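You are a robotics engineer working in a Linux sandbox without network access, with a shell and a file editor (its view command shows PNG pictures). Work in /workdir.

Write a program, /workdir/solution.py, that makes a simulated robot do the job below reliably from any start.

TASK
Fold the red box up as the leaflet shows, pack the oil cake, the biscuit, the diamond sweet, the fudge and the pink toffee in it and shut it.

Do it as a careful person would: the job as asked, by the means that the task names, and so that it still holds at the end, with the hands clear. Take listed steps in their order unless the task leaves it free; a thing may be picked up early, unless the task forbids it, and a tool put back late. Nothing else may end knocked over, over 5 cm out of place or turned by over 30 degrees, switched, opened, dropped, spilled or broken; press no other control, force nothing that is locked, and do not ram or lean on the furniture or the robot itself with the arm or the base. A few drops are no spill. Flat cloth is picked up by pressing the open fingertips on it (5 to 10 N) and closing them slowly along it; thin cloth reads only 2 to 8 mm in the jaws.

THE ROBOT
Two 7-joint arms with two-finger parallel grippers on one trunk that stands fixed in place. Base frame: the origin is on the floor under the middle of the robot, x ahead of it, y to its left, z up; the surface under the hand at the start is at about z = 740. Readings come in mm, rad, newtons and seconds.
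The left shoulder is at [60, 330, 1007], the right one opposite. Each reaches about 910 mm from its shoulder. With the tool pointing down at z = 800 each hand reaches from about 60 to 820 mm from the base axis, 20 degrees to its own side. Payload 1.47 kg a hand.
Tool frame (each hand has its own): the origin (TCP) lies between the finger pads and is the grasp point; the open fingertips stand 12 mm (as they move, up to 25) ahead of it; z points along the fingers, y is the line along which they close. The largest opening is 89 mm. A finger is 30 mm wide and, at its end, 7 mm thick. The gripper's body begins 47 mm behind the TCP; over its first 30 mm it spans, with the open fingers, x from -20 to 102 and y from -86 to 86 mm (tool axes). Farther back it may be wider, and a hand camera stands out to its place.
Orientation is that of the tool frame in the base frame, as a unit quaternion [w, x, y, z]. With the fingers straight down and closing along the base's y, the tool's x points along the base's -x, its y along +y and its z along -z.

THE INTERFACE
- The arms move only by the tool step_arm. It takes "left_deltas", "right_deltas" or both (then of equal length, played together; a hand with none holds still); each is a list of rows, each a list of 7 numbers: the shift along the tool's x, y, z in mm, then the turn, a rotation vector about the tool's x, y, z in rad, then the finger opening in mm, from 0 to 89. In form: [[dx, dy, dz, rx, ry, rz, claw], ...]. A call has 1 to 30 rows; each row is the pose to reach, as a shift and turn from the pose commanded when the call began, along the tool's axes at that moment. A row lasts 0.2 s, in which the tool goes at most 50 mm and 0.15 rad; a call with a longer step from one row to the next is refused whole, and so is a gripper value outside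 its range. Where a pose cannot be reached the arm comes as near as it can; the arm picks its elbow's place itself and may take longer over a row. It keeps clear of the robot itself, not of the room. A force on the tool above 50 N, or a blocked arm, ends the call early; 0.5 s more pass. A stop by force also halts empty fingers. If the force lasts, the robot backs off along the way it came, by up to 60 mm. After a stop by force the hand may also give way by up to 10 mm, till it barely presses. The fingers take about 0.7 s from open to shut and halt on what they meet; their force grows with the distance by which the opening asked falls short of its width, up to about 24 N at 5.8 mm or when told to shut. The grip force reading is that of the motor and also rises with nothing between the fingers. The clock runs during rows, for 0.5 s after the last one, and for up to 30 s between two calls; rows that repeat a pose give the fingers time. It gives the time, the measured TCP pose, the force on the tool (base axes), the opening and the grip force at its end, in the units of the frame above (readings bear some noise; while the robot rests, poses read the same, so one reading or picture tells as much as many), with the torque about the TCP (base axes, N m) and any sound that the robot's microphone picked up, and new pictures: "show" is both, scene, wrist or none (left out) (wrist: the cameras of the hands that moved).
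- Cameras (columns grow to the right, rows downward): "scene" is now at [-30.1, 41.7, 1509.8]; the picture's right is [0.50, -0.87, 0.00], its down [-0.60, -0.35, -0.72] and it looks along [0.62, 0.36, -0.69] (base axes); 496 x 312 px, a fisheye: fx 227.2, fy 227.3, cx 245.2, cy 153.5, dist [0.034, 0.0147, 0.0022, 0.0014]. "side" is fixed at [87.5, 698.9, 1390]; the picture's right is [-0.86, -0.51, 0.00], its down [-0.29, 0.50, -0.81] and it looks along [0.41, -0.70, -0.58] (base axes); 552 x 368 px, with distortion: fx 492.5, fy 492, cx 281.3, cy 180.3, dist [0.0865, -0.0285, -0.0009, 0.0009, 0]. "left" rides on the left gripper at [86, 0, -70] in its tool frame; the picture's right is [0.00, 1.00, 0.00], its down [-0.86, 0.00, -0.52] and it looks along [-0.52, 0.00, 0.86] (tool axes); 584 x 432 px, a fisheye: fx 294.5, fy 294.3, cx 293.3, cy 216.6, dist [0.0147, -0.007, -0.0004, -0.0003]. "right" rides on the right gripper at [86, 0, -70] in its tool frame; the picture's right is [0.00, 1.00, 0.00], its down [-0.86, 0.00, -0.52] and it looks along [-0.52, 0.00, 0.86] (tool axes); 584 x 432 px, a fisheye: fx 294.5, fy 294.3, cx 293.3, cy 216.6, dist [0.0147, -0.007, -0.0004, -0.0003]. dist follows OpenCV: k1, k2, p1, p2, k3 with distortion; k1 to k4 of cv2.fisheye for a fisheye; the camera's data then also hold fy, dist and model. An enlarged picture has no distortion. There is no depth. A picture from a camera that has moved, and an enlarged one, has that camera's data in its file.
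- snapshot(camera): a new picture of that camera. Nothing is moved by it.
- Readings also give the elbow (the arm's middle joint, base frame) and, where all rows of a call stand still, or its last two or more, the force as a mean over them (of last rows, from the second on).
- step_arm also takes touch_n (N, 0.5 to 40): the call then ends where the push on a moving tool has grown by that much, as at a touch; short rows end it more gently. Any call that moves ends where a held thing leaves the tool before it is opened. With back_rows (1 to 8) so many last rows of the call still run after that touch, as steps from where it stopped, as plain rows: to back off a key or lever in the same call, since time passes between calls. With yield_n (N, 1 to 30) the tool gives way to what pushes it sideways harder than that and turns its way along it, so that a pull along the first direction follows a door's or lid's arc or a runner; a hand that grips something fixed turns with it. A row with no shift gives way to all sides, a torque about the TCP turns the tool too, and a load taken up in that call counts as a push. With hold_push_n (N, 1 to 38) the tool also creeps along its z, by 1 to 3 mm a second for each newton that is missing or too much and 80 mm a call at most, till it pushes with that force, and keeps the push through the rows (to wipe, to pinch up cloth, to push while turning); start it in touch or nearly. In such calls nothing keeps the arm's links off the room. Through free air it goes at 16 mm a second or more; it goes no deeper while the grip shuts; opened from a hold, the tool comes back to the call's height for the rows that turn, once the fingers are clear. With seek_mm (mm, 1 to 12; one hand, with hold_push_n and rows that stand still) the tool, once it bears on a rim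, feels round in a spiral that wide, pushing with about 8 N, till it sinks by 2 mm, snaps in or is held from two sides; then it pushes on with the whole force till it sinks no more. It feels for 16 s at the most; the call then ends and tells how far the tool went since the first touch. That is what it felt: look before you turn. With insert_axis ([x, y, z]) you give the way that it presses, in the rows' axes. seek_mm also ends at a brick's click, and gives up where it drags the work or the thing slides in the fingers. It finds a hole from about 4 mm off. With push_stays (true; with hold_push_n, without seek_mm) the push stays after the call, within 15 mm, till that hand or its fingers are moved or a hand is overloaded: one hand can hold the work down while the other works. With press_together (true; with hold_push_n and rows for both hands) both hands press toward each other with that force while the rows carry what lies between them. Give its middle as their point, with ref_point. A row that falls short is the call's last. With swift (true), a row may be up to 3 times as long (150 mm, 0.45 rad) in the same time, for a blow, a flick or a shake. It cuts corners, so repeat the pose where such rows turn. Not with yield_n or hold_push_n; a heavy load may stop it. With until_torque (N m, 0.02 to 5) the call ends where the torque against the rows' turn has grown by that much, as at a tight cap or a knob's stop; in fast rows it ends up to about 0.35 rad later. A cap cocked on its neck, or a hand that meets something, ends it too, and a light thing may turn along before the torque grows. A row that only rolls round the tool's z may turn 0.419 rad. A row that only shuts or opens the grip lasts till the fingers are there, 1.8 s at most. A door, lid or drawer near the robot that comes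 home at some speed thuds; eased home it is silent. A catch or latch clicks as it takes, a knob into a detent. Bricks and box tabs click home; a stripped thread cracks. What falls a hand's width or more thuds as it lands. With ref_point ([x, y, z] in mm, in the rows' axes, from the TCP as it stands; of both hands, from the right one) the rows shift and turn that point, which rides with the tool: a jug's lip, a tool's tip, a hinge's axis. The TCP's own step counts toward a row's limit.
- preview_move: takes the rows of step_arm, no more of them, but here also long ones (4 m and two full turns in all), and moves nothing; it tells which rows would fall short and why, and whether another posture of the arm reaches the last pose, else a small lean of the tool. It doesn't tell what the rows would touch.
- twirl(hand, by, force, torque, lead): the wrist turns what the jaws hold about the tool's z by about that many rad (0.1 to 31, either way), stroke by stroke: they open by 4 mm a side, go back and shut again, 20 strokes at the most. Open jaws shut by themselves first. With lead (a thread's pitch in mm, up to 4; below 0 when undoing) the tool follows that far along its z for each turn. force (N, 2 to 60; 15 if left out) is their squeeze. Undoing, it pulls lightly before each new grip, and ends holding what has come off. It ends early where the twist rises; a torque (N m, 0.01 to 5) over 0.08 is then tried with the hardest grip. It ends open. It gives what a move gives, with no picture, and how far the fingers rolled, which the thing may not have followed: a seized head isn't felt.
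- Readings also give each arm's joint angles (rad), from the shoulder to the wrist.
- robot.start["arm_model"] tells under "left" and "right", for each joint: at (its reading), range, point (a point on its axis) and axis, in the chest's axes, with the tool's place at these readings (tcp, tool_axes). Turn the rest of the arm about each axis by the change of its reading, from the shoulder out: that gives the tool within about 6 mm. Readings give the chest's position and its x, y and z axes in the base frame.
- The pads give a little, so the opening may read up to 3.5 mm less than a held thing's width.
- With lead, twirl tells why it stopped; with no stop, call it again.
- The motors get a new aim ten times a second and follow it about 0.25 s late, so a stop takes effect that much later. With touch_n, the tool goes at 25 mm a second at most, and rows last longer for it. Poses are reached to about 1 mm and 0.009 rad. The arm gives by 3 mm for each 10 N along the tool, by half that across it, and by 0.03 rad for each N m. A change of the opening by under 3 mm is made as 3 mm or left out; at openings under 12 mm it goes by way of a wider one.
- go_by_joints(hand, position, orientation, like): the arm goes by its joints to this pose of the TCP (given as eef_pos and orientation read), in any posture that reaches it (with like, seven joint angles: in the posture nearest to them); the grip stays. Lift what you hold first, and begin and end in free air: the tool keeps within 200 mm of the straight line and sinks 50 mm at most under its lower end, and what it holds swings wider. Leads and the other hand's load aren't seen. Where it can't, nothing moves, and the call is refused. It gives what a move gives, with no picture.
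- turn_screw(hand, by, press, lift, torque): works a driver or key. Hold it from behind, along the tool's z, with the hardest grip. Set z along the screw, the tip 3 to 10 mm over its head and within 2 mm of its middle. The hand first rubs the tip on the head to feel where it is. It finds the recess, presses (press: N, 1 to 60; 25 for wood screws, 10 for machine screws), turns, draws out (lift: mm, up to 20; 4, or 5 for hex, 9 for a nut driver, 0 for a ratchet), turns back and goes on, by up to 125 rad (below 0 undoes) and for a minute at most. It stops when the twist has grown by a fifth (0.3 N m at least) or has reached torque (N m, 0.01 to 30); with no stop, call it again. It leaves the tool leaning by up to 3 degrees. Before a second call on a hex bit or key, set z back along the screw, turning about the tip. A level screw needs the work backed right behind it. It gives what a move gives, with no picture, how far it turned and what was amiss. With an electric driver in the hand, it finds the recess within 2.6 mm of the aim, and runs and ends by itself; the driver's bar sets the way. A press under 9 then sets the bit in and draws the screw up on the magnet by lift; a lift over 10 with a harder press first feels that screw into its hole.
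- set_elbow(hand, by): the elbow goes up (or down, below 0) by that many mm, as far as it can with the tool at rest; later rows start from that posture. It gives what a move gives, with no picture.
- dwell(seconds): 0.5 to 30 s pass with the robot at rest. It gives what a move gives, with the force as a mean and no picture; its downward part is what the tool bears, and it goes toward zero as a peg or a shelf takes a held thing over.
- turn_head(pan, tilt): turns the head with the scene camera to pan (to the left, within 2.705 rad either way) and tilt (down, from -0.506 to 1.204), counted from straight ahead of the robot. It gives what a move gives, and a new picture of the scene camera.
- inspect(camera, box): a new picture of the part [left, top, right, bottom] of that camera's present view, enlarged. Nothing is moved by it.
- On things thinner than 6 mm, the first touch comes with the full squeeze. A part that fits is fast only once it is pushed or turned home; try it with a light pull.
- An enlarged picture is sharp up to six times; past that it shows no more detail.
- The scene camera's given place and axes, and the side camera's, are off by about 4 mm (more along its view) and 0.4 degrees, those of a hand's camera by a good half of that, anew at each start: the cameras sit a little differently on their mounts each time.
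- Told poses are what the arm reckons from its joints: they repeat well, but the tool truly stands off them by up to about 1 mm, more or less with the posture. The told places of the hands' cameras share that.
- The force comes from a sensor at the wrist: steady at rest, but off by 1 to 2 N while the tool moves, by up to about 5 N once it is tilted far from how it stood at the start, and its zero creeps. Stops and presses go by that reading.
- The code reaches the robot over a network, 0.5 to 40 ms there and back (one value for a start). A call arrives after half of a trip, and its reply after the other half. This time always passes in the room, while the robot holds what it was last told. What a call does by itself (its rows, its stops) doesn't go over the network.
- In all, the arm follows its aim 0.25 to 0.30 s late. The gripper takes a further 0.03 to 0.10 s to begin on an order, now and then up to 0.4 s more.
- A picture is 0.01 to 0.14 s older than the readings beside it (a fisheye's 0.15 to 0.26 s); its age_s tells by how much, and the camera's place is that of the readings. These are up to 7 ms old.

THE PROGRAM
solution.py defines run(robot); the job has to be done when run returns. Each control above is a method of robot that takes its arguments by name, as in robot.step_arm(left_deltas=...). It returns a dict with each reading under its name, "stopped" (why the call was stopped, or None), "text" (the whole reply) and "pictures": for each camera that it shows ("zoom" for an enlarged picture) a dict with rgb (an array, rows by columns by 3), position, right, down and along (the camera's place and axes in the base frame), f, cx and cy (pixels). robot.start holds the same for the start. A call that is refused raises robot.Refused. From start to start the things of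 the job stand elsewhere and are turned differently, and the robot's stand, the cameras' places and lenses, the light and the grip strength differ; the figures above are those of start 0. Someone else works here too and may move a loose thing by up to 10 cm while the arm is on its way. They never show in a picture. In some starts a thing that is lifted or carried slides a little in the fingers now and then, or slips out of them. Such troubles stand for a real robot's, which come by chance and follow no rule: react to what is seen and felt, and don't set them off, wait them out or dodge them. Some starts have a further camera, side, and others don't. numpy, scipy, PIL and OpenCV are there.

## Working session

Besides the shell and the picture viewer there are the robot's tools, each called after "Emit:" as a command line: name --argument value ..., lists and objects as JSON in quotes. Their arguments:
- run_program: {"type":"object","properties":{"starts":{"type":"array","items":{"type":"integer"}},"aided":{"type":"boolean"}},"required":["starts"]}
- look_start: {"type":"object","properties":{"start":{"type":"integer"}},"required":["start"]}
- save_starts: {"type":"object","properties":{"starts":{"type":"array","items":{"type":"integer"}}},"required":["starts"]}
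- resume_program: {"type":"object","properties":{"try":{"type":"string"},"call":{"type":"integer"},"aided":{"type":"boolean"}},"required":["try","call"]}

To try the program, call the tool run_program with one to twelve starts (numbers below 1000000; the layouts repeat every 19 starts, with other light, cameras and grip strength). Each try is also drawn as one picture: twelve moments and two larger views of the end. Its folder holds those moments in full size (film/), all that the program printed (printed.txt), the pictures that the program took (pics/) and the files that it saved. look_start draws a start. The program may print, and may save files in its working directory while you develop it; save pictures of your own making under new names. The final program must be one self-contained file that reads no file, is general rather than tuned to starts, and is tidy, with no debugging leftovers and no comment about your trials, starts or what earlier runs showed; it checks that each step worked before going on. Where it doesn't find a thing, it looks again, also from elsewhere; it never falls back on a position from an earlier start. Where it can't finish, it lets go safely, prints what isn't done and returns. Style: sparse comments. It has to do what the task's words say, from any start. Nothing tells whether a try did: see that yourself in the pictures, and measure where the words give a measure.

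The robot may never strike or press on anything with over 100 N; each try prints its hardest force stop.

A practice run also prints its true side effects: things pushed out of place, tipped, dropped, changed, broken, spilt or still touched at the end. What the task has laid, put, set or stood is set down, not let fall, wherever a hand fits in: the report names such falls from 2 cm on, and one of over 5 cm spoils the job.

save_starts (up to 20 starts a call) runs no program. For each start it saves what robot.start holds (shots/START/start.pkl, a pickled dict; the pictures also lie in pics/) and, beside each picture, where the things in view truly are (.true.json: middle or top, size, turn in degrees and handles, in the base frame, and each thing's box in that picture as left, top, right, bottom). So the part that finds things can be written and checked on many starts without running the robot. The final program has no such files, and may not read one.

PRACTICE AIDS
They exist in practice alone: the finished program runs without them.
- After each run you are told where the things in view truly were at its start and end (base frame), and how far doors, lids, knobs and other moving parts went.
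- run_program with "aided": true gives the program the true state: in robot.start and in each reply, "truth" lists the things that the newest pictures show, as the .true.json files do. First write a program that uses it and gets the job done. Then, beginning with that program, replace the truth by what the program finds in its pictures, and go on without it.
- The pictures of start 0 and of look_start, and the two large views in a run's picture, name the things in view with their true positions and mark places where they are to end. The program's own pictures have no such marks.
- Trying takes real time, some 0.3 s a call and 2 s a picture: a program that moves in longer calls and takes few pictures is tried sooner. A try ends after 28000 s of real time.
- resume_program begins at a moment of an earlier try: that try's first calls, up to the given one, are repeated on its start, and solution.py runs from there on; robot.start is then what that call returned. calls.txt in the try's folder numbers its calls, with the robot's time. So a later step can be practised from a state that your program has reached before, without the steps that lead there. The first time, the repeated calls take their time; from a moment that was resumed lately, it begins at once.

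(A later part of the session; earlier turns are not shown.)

```bash
cd /workdir; ls; ls dev src; cat src/1_model.py src/2_vision.py
```

```text
__pycache__
dev
geo.py
last.sh
mk.sh
pics
runs
sheet.py
shots
solution.py
src
start0
util.py
v
dev:
e1.py
e10.py
e11.py
e12.py
e13.py
e14.py
e15.py
e16.py
e17.py
e18.py
e19.py
e2.py
e20.py
e21.py
e22.py
e23.py
e3.py
e4.py
e5.py
e6.py
e7.py
e8.py
e8b.py
e9.py
job.py
lib.py
moves.py
off.py

src:
1_model.py
2_vision.py
"""Folds the red mailer box, packs the five sweets in it and shuts it.

Box frame: origin on the table under the middle of the box's floor, +y toward the lid, z up.
A pose is (position, rotation, finger opening). Lengths are in mm, angles in degrees.
"""
import re

import cv2
import numpy as np
from scipy.optimize import least_squares
from scipy.spatial.transform import Rotation

TABLE = 740.0
DOWN = np.diag([-1.0, 1.0, -1.0])
ACROSS = np.array([[0, 1, 0], [1, 0, 0], [0, 0, -1.0]])


class Unfinished(Exception):
    pass


def vec(*values):
    return np.array(values, float)


def spin(rotvec):
    return Rotation.from_rotvec(np.radians(rotvec)).as_matrix()


def rx(a):
    return spin([a, 0, 0])


def ry(a):
    return spin([0, a, 0])


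def rz(a):
    return spin([0, 0, a])


def wrap(a, middle=0.0):
    return (a - middle + 180) % 360 - 180 + middle


# ---------------------------------------------------------------- the card

def mirrored(half):
    return half + [(-x, y) for x, y in half[::-1]]


# name: (parent, point on the crease, axis of the fold, outline in the flat blank)
PANELS = {
    'floor': (None, (0, -83), (1, 0), mirrored([(81.5, -81.5), (81.5, 81.5)])),
    'back': ('floor', (0, 81.5), (1, 0), mirrored([(81.5, 81.5), (81.5, 131.5)])),
    'lid': ('back', (0, 131.5), (1, 0), mirrored([(77, 131.5), (77, 285)])),
    'tuck': ('lid', (0, 285), (1, 0), mirrored([(71, 285), (60, 326)])),
    'front': ('floor', (0, -81.5), (-1, 0), mirrored([(81.5, -131.2), (81.5, -81.5)])),
    'top': ('front', (0, -131.2), (-1, 0), mirrored([(79, -138), (79, -131.2)])),
    'inner': ('top', (0, -138), (-1, 0), mirrored([(76, -186), (79, -138)])),
}
for s in (1, -1):
    def sided(points):
        return [(s * x, y) for x, y in points][::s]
    PANELS['side', s] = ('floor', (81.5 * s, 0), (0, -s),
                         sided([(81.5, -78.5), (131.5, -78.5), (131.5, 78.5), (81.5, 78.5)]))
    PANELS['wing', s] = ('lid', (77 * s, 0), (0, -s),
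                         sided([(77, 137), (93, 145), (107, 161), (118, 183), (118, 261), (77, 277)]))
    for e in (1, -1):
        PANELS['ear', s, e] = (('side', s), (0, 78 * e), (e, 0), sided(
            [(x, e * y) for x, y in ((85.5, 78), (130, 78), (130, 115), (121, 136), (85.5, 136))][::e]))


def frame(name, folds):
    """Rotation and shift that take a panel from the flat blank to where the folds put it."""
    if name is None:
        return np.eye(3), np.zeros(3)
    parent, point, axis, _ = PANELS[name]
    rot, shift = frame(parent, folds)
    point, turn = vec(*point, 1.5), spin(vec(*axis, 0) * folds.get(name, 0))
    return rot @ turn, rot @ (point - turn @ point) + shift


def rim(outline, gap):
    """Points along an anticlockwise outline, with their outward normals."""
    points, normals = [], []
    for a, b in zip(np.array(outline, float), np.roll(outline, -1, 0)):
        length = np.linalg.norm(b - a)
        n = max(1, round(length / gap))
        points += [a + (b - a) * (i + 0.5) / n for i in range(n)]
        normals += [vec(b[1] - a[1], a[0] - b[0]) / length] * n
    return np.array(points), np.array(normals)


def placed(points, place):
    return points @ rz(place[2]).T + vec(place[0], place[1], TABLE)


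# ---------------------------------------------------------------- pictures

def project(pic, points, mount=np.zeros(6)):
    """Pixels of base-frame points in a fisheye picture; mount corrects the camera's place."""
    axes = np.array([pic['right'], pic['down'], pic['along']])
    q = ((points - pic['position']) @ axes.T - mount[:3]) @ spin(mount[3:])
    r = np.hypot(q[..., 0], q[..., 1]) + 1e-9
    t = np.minimum(np.arctan2(r, q[..., 2]), 1.6)
    t = t * (1 + sum(k * t ** (2 * i + 2) for i, k in enumerate(pic['dist'])))
    return q[..., :2] * (t / r)[..., None] * vec(pic['f'], pic['fy']) + vec(pic['cx'], pic['cy'])


def sample(pic, pixels):
    pixels = pixels.astype(np.float32)
    return cv2.remap(pic['rgb'].astype(np.float32), pixels[..., 0], pixels[..., 1], cv2.INTER_LINEAR)


def grid(low, high, cell):
    x, y = np.meshgrid(np.arange(low[0], high[0], cell), np.arange(low[1], high[1], cell))
    return np.stack([x, y], -1).astype(float)


def top_view(pic, cells, height, mount=np.zeros(6)):
    return sample(pic, project(pic, np.dstack([cells, np.full(cells.shape[:2], TABLE + height)]), mount))


def is_red(rgb):
    r, g, b = np.moveaxis(rgb, -1, 0)
    return (r > 1.9 * g + 4) & (r > 1.9 * b) & (g < 1.4 * b + 8) & (r > 35)


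def match_blank(pic):
    """Rough place (x, y, yaw) of the flat blank, and the share of it that was seen."""
    cell, half = 5, 70
    cells = grid((-200, -950), (1200, 750), cell)
    rgb = top_view(pic, cells, 3)
    votes = np.where(is_red(rgb), 1, -0.5 * (rgb[..., 1] > 60)).astype(np.float32)
    best = (0, None)
    for yaw in range(0, 360, 3):
        shape = np.zeros((2 * half + 1,) * 2, np.float32)
        for *_, outline in PANELS.values():
            cv2.fillPoly(shape, [np.int32(np.round(np.array(outline) @ rz(yaw)[:2, :2].T / cell + half))], 1)
        _, score, _, (u, v) = cv2.minMaxLoc(cv2.matchTemplate(votes, shape / shape.sum(), cv2.TM_CCORR))
        if score > best[0]:
            best = (score, vec(*cells[v + half, u + half], wrap(yaw, 200)))
    return best[1], best[0]


def silhouette(pic, place, folds, mount):
    """Per panel, the points of its outline that stand out against the background, and their normals."""
    eye = (pic['position'] - vec(*place[:2], TABLE)) @ rz(place[2])
    mask, found = np.zeros(pic['rgb'].shape[:2], np.float32), {}
    for name, (*_, outline) in PANELS.items():
        rot, shift = frame(name, folds)
        face = 3.0 * ((eye - shift) @ rot[:, 2] > 1.5)

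        def pixels(flat):
            return project(pic, placed(np.insert(flat, 2, face, 1) @ rot.T + shift, place), mount)
        cv2.fillPoly(mask, [np.int32(pixels(rim(outline, 2)[0]) * 8)], 1, shift=3)
        points, normals = rim(outline, 7)
        at = pixels(points)
        out = (pixels(points + normals[:, ::-1] * vec(-1, 1)) - at)[:, ::-1] * vec(-1, 1)
        out *= np.sign((out * (pixels(points + normals) - at)).sum(1, keepdims=True) + 1e-9)
        found[name] = np.insert(points, 2, face, 1), at, out / np.linalg.norm(out, axis=1, keepdims=True)
    for name, (points, at, out) in found.items():
        probe = np.float32(at[:, None] + out[:, None] * vec(3, 6, 9)[:, None])
        clear = cv2.remap(mask, probe[..., 0], probe[..., 1], cv2.INTER_NEAREST, borderValue=1).max(1) == 0
        found[name] = points[clear], at[clear], out[clear]
    return {name: part for name, part in found.items() if len(part[0])}


def find_edges(pic, at, out, span):
    """How far along each normal the red card gives way to something lighter; nan where it doesn't."""
    steps = np.arange(-span - 3, span + 3.1, 0.5)
    rgb = sample(pic, at[:, None] + out[:, None] * steps[:, None])
    tint = rgb[..., 0] - rgb[..., 1]
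    inner, outer = rgb[:, :-12], rgb[:, 12:]
    valid = is_red(inner) & ~is_red(outer) & (outer[..., 1] > 1.4 * inner[..., 1])
    drop = (tint[:, 4:-8] - tint[:, 8:-4]) * valid
    rows, best = np.arange(len(at))[:, None], drop.argmax(1)
    near = best[:, None] + np.arange(12)
    slope = np.maximum(tint[rows, near] - tint[rows, near + 1], 0) ** 2 + 1e-6
    return np.where(drop.max(1) > 8, (slope * (steps[near] + 0.25)).sum(1) / slope.sum(1), np.nan)


def fit_card(pics, place, folds, mount, loose=(), calibrate=False, spans=(16, 8, 4, 3)):
    """Fits the card's place, the loose folds and, if asked, the camera's mount to the card's edges.

    Also gives, per panel, whether each point of its silhouette was found where it belongs.
    """
    def unpack(x):
        return x[:3], {**folds, **dict(zip(loose, x[3:]))}, x[-6:] if calibrate else mount

    def misses(x):
        where, angles, offset = unpack(x)
        frames = {name: frame(name, angles) for name in PANELS}
        errors = []
        for pic, parts, target, out in seen:
            points = np.vstack([part[0] @ frames[name][0].T + frames[name][1] for name, part in parts.items()])
            errors.append(((project(pic, placed(points, where), offset) - target) * out).sum(1))
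        return np.concatenate(errors)

    first = x = np.r_[place, [folds.get(name, 0) for name in loose], mount if calibrate else []]
    doubt = np.r_[30, 30, 10, [15] * len(loose), [2, 2, 3, 0.3, 0.3, 0.3] if calibrate else []]
    for span in spans:
        seen = []
        for pic in pics:
            parts = silhouette(pic, *unpack(x))
            if parts:
                at, out = (np.vstack([part[i] for part in parts.values()]) for i in (1, 2))
                seen.append((pic, parts, at + out * find_edges(pic, at, out, span)[:, None], out))
        if not seen:
            return *unpack(first), {}
        x = least_squares(lambda v: np.r_[np.nan_to_num(misses(v)), (v - first) / doubt], x,
                          loss='cauchy', f_scale=span / 4, x_scale=doubt, max_nfev=12).x
    hits, good = {}, iter(np.abs(misses(x)) < 2)
    for _, parts, _, _ in seen:
        for name, part in parts.items():
            hits.setdefault(name, []).extend(next(good) for _ in part[0])
    return *unpack(x), hits
```

```bash
cd /workdir; cat dev/lib.py dev/moves.py
```

```text
import numpy as np, cv2, pickle, time, re
from scipy.spatial.transform import Rotation as Ro
np.set_printoptions(suppress=True, linewidth=200, precision=2)
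D = np.array([[-1, 0, 0], [0, 1, 0], [0, 0, -1.]])
def rx(a): return Ro.from_euler('x', a, degrees=True).as_matrix()
def ry(a): return Ro.from_euler('y', a, degrees=True).as_matrix()
def rz(a): return Ro.from_euler('z', a, degrees=True).as_matrix()
def V(*a): return np.array(a, float)
_log = open('log.txt', 'w')
def print(*a):
    _log.write(' '.join(str(x) for x in a) + '\n'); _log.flush()
def short(n): return ''.join(w[0] for w in n.split()[2:]).upper()
class Bot:
    def __init__(s, robot):
        s.rb = robot; s.r = robot.start; s.cmd = {}; s.g = {}; s.n = 0; s.T = {}
        for h in ('left', 'right'):
            s.sync(h); s.g[h] = min(89, s.r[h + '_gripper_width'])
        s.note(s.r)
    def note(s, r):
        if 'left_eef_pos' in r: s.r = r
        for t in r.get('truth') or []: s.T[t['name']] = t
        s.seen = [t['name'] for t in r.get('truth') or []]
        return r
    def call(s, name, **k):
        s.n += 1
        return s.note(getattr(s.rb, name)(**k))
    def pose(s, h):
        q = s.r[h + '_orientation']
        return np.array(s.r[h + '_eef_pos'], float), Ro.from_quat([q[1], q[2], q[3], q[0]]).as_matrix()
    def sync(s, h): s.cmd[h] = s.pose(h)
    def F(s, h): return np.array(s.r.get(h + '_mean force', s.r[h + '_force']))
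    def rows(s, h, path):
        p0, R0 = s.cmd[h]
        return [[float(v) for v in np.r_[R0.T @ (p - p0), Ro.from_matrix(R0.T @ R).as_rotvec(), g]] for p, R, g in path]
    def line(s, a, b, step=35, turn=0.12, n=None):
        w = Ro.from_matrix(a[1].T @ b[1]).as_rotvec()
        n = n or int(max(np.linalg.norm(b[0] - a[0]) / step, np.linalg.norm(w) / turn)) + 1
        return [(a[0] + (b[0] - a[0]) * t, a[1] @ Ro.from_rotvec(w * t).as_matrix(), b[2]) for t in np.arange(1, n + 1) / n]
    def play(s, paths, show='none', **k):
        n = max(len(p) for p in paths.values())
        paths = {h: list(p) + [p[-1]] * (n - len(p)) for h, p in paths.items()}
        m = -(-n // 30); size = -(-n // m)
        for i in range(0, n, size):
            part = {h: p[i:i + size] for h, p in paths.items()}
            kw = {h + '_deltas': s.rows(h, p) for h, p in part.items()}
            if show != 'none' and i + size >= n: kw['show'] = show
            r = s.call('step_arm', **kw, **k)
            row = re.search(r'in row (\d+)', r['stopped'] or '')
            for h, p in part.items():
                if row and "on the row's line" in r['stopped']:
                    j = int(row.group(1)) - 1; pts = [s.cmd[h]] + [x[:2] for x in p]; m = s.pose(h)[0]; best = None
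                    for a, c in zip(pts[max(0, j - 3):j + 1], pts[max(0, j - 3) + 1:j + 2]):
                        d = c[0] - a[0]; t = np.clip((m - a[0]) @ d / (d @ d + 1e-9), 0, 1); x = a[0] + t * d
                        if best is None or np.linalg.norm(x - m) < best[0]:
                            best = (np.linalg.norm(x - m), x, a[1] @ Ro.from_rotvec(t * Ro.from_matrix(a[1].T @ c[1]).as_rotvec()).as_matrix())
                    s.cmd[h] = best[1:]; s.g[h] = p[j][2]
                    continue
                s.cmd[h] = p[-1][:2]; s.g[h] = p[-1][2]
                if r['stopped'] or 'hold_push_n' in k: s.sync(h)
            if r['stopped'] and 'left the tool' in r['stopped']:
                j = i + int(row.group(1)) - 1 if row else i + size - 1; print('    (left the tool)')
                for h in ('left', 'right'): s.sync(h)
                return s.play({h: s.line(s.cmd[h], p[min(j, n - 1)]) + p[j + 1:] for h, p in paths.items()}, show, **k)
            if r['stopped']:
                if 'changed by as much' not in r['stopped']: print('   ', r['stopped'][:300])
                break
        return r
    def go(s, h, p=None, R=None, g=None, step=35, turn=0.12, hold=0, **k):
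        b = (s.cmd[h][0] if p is None else np.array(p, float), s.cmd[h][1] if R is None else R, s.g[h] if g is None else g)
        path = s.line(s.cmd[h], b, step, turn)
        return s.play({h: path + [path[-1]] * hold}, **k)
    def say(s, tag='', hs=('left', 'right')):
        print(f"[{s.n}] t={s.r['time']} {tag}", *[f"| {h[0]} e={(s.pose(h)[0]-s.cmd[h][0]).round(1)} F={s.F(h).round(1)} w={s.r[h+'_gripper_width']}" for h in hs], *[l for l in s.r['text'].split('\n') if 'sound' in l or 'click' in l or 'hear' in l])
    def angles(s):
        b = s.T.get('red box', {})
        print('      box', b.get('centre'), b.get('yaw'), b.get('tilt'), ' '.join(f"{short(n)}={s.T[n]['now']:.0f}" for n in sorted(s.seen) if 'now' in s.T[n]))
def project(c, P):
    P = np.asarray(P, float); Q = (P - c['position']) @ np.array([c['right'], c['down'], c['along']]).T
    x, y, z = Q[..., 0], Q[..., 1], Q[..., 2]
    if c.get('model') == 'fisheye':
        r = np.hypot(x, y) + 1e-9; t = np.arctan2(r, z); k = c['dist']
        td = t * (1 + k[0] * t**2 + k[1] * t**4 + k[2] * t**6 + k[3] * t**8); u = x / r * td; v = y / r * td
    else:
        u = x / z; v = y / z
        if 'dist' in c:
            k1, k2, p1, p2, k3 = c['dist']; r2 = u * u + v * v; g = 1 + k1 * r2 + k2 * r2**2 + k3 * r2**3
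            u, v = u * g + 2 * p1 * u * v + p2 * (r2 + 2 * u * u), v * g + p1 * (r2 + 2 * v * v) + 2 * p2 * u * v
    return np.stack([c['f'] * u + c['cx'], c.get('fy', c['f']) * v + c['cy']], -1)
def zoom(b, cam, P, half):
    c = b.rb.start['pictures'].get(cam)
    if cam in ('left', 'right'):
        p, R = b.pose(cam); c = dict(c, position=p + R @ V(86, 0, -70), right=R @ V(0, 1, 0), down=R @ V(-.857, 0, -.516), along=R @ V(-.516, 0, .857))
    elif cam == 'scene' and hasattr(b, 'scene'): c = b.scene
    u, v = project(c, P)
    return b.call('inspect', camera=cam, box=[int(u - half), int(v - half), int(u + half), int(v + half)])
def hat(w): return np.array([[0, -w[2], w[1]], [w[2], 0, -w[0]], [-w[1], w[0], 0]])
class Kin:
    def __init__(s, start, h):
        m = start['arm_model'][h]; s.h = h
        s.at = np.array(m['at']); s.lim = np.array(m['range']); s.pt = np.array(m['point']); s.ax = np.array(m['axis'])
        s.ax = s.ax / np.linalg.norm(s.ax, axis=1)[:, None]
        s.tcp = np.array(m['tcp']); s.R = np.array(m['tool_axes']).T; s.c = np.array(start['chest position'])
        s.K = [hat(a) for a in s.ax]; s.K2 = [k @ k for k in s.K]
    def fk(s, q):
        R = np.eye(3); t = s.c.copy(); P = []; A = []
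        for i, d in enumerate(q - s.at):
            P.append(R @ s.pt[i] + t); A.append(R @ s.ax[i])
            R = R @ (np.eye(3) + np.sin(d) * s.K[i] + (1 - np.cos(d)) * s.K2[i]); t = P[-1] - R @ s.pt[i]
        return R @ s.tcp + t, R @ s.R, np.array(P), np.array(A)
    def ik(s, p, R, q, rest=None, n=60):
        q = np.array(q, float); rest = q.copy() if rest is None else rest
        for k in range(n):
            p1, R1, P, A = s.fk(q)
            e = np.r_[(p - p1) / 300, Ro.from_matrix(R @ R1.T).as_rotvec()]
            J = np.vstack([np.cross(A, p1 - P).T / 300, A.T])
            Ji = J.T @ np.linalg.inv(J @ J.T + 1e-3 * np.eye(6))
            d = Ji @ e
            if k < n - 10: d += (np.eye(7) - Ji @ J) @ ((rest - q) * V(1, 0, 1, 0, .3, 0, 0)) * 0.3
            q = q + d / max(1, np.abs(d).max() / 0.4)
            q[6] = (q[6] + np.pi) % (2 * np.pi) - np.pi
            q[:6] = np.clip(q[:6], s.lim[:6, 0], s.lim[:6, 1])
        return q, np.linalg.norm(e)
    def posture(s, p, R, swing=0.0):
        sg = 1 if s.h == 'right' else -1
        w = p - 245 * R[:, 2] - s.c - s.pt[0]
        az = np.arctan2(w[1], w[0]) * sg
        q0 = V(az - swing, 0.3, swing, 1.9, 0, 1.3, 0)
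        return s.ik(p, R, q0)
def quat(R):
    q = Ro.from_matrix(R).as_quat(); return [float(q[3]), float(q[0]), float(q[1]), float(q[2])]
def jump(b, h, p, R, swing=0.0):
    q, e = Kin(b.rb.start, h).posture(p, R, swing)
    r = b.call('go_by_joints', hand=h, position=[float(v) for v in p], orientation=quat(R), like=[float(v) for v in q])
    b.sync(h); print('jump', h, q, round(e, 3), '->', r[h + '_joint angles'], r['time'], r['stopped'])
    return r
def reach(g): return float(np.interp(g, [0, 15, 30, 50, 70, 89], [24.7, 25.1, 25.0, 22.8, 18.8, 12.2]))
T0 = np.array([[0, 1, 0], [1, 0, 0], [0, 0, -1.]])
FLIP = rz(180)
def finger(x, z, tilt, g, u=0., y=0., lean=0.):
    """Pose that puts the fingertips' point u (along the closing line) at (x, y, z); the tool leans toward +x."""
    R = rx(-lean) @ ry(tilt) @ T0
    return V(x, y, z) - R @ V(0, u, reach(g)), R, g
def turned(path, az, flip=False, at=(0, 0, 0)):
    Q = rz(az)
    return [(Q @ p + at, Q @ R @ FLIP if flip else Q @ R, g) for p, R, g in path]
def holder(e, x, y, z, g, lean=25):
    R = rz(90 - 90 * e) @ rx(-lean) @ T0
    return V(x, y, z + 3) - R @ V(15, 0, reach(g)), R, g
def polar(hx, rho, th, off=0., hz=1.5):
    t = np.radians(th)
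    return hx + rho * np.cos(t) + off * np.sin(t), hz + rho * np.sin(t) - off * np.cos(t)
def lift_path(hx, w, bite, top, n, grow=0.):
    e = hx + w; pad = lambda x, z, t=4: finger(x, z, t, 34, 17)
    P = [pad(e + 7, 3), pad(e + 6, 0), pad(e + 4, 0), pad(e + 1, 0), pad(e - bite * .3, 0), pad(e - bite * .7, 0), pad(e - bite, 0), pad(e - bite, 0)]
    for a in np.linspace(0, top, n + 1)[1:]:
        t = np.radians(a); r = w - bite - grow * a / top
        P.append(pad(hx + r * np.cos(t) - 2 * np.sin(t), (r + 3) * np.sin(t), np.interp(a, [15, 70], [4, 22])))
    return P + [pad(*polar(hx, w - 3, top - 8), 22), pad(*polar(hx, w + 8, top - 22), 24), pad(*polar(hx, w + 20, top - 38), 27)]
def crease_path(hx, rho, peak, y=0.):
    P = [finger(hx + x, z, t, 0, y=y) for x, z, t in ((72, 24, 12), (68, 8, 15), (62, 5, 17), (55, 5, 17), (51, 6, 17), (48, 10, 17), (45, 15, 17), (40.5, 21, 17), (34.5, 26, 17), (27.5, 30, 18), (17.5, 33, 20))]
    off = lambda a: np.interp(a, (90, 105, 120, 135, 150), (4, 0, -2, -3, -4))
    return P + [finger(*polar(hx, rho, a, off(a)), np.interp(a, [90, 140], [23, 36]), 0, y=y) for a in np.r_[np.linspace(90, peak - 3, 6), peak, peak, peak]]
def ear_path(sx, e, gap, z=19):
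    at = lambda x, y, h=z, g=24: finger(sx * (81.5 + x), h, 0, g, -sx * g / 2, e * (78 + y), e * 20)
    P = [at(41, 52, 66), at(41, 52, 40), at(41, 52), at(22, 57)]
    for a in np.arange(12.5, 126, 12.5):
        s, c = np.sin(np.radians(a)), np.cos(np.radians(a))
        k = np.interp(a, [0, 70, 100], [9, 7, 0]); r = np.interp(a, [0, 70, 100], [43, 44, 42])
        x = np.interp(a, [0, 60], [4, 1]) - r * s + 1.5 * c + k
        P.append(at(x, r * c + 1.5 * s + 14, z, max(24, np.interp(a, [75, 110], [14, 4]) - x)))
    P += [at(-29, -17, z, 33), at(-26, -22, z, 29)] + [at(3 - gap, -24, z, gap)] * 4
    return P + [at(-31, -14, z, 36), at(-38, 2, z, 46), at(-38, 20, z, 56), at(-36, 32, z + 14, 56), at(-36, 36, 72, 56)]
def roll_path():
    P = [finger(205, 30, 25, 0), finger(190, 16, 25, 0), finger(178, 16, 25, 0)]
    P += [finger(*polar(81.5, 88, a, o), 25, 0) for a, o in ((26, 14), (38, 13), (50, 12), (64, 10), (78, 8), (90, 5), (100, 2))]
    I = lambda x, z, t, g: finger(x, z, t, g, -g / 2)
    P += [I(60, 82, 25, 25), I(51, 74, 25, 50), I(44, 64, 22, 62), I(40, 54, 20, 58), I(39, 47, 16, 50), I(39, 41, 12, 47), I(42, 33, 9, 42), I(46, 26, 6, 38), I(49, 15, 3, 35), I(53, 7, 0, 30), I(55, 5.5, 0, 28)]
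    return P + [finger(73, 5.5, 0, 18), finger(78, 5.5, 0, 8), finger(78, 5.5, 0, 0), finger(78, 5.5, 0, 0)]
HINGE = {'BW': ('base', (0, 81.5), (1, 0)), 'L': ('BW', (0, 131.5), (1, 0)), 'TF': ('L', (0, 285), (1, 0)), 'RW': ('L', (77, 0), (0, -1)), 'LW': ('L', (-77, 0), (0, 1)), 'base': (None, (0, -83), (1, 0))}
def frame(n, A):
    if n is None: return np.eye(3), np.zeros(3)
    par, pt, ax = HINGE[n]; R0, t0 = frame(par, A); pt = V(*pt, 1.5); R = Ro.from_rotvec(V(*ax, 0) * np.radians(A.get(n, 0))).as_matrix()
    return R0 @ R, R0 @ (pt - R @ pt) + t0
def fork(n, A, x, y, az, side, g, off=0):
    """Fingertips at (x, y) of panel n, astride the card; az is the way back to the wrist in the flat blank."""
    Q, t = frame(n, A); z = -rz(az)[:, 0]; c = V(0, 0, side); R = Q @ np.array([np.cross(c, z), c, z]).T
    return Q @ V(x, y, 1.5 + off) + t - R[:, 2] * reach(g), R, g
```

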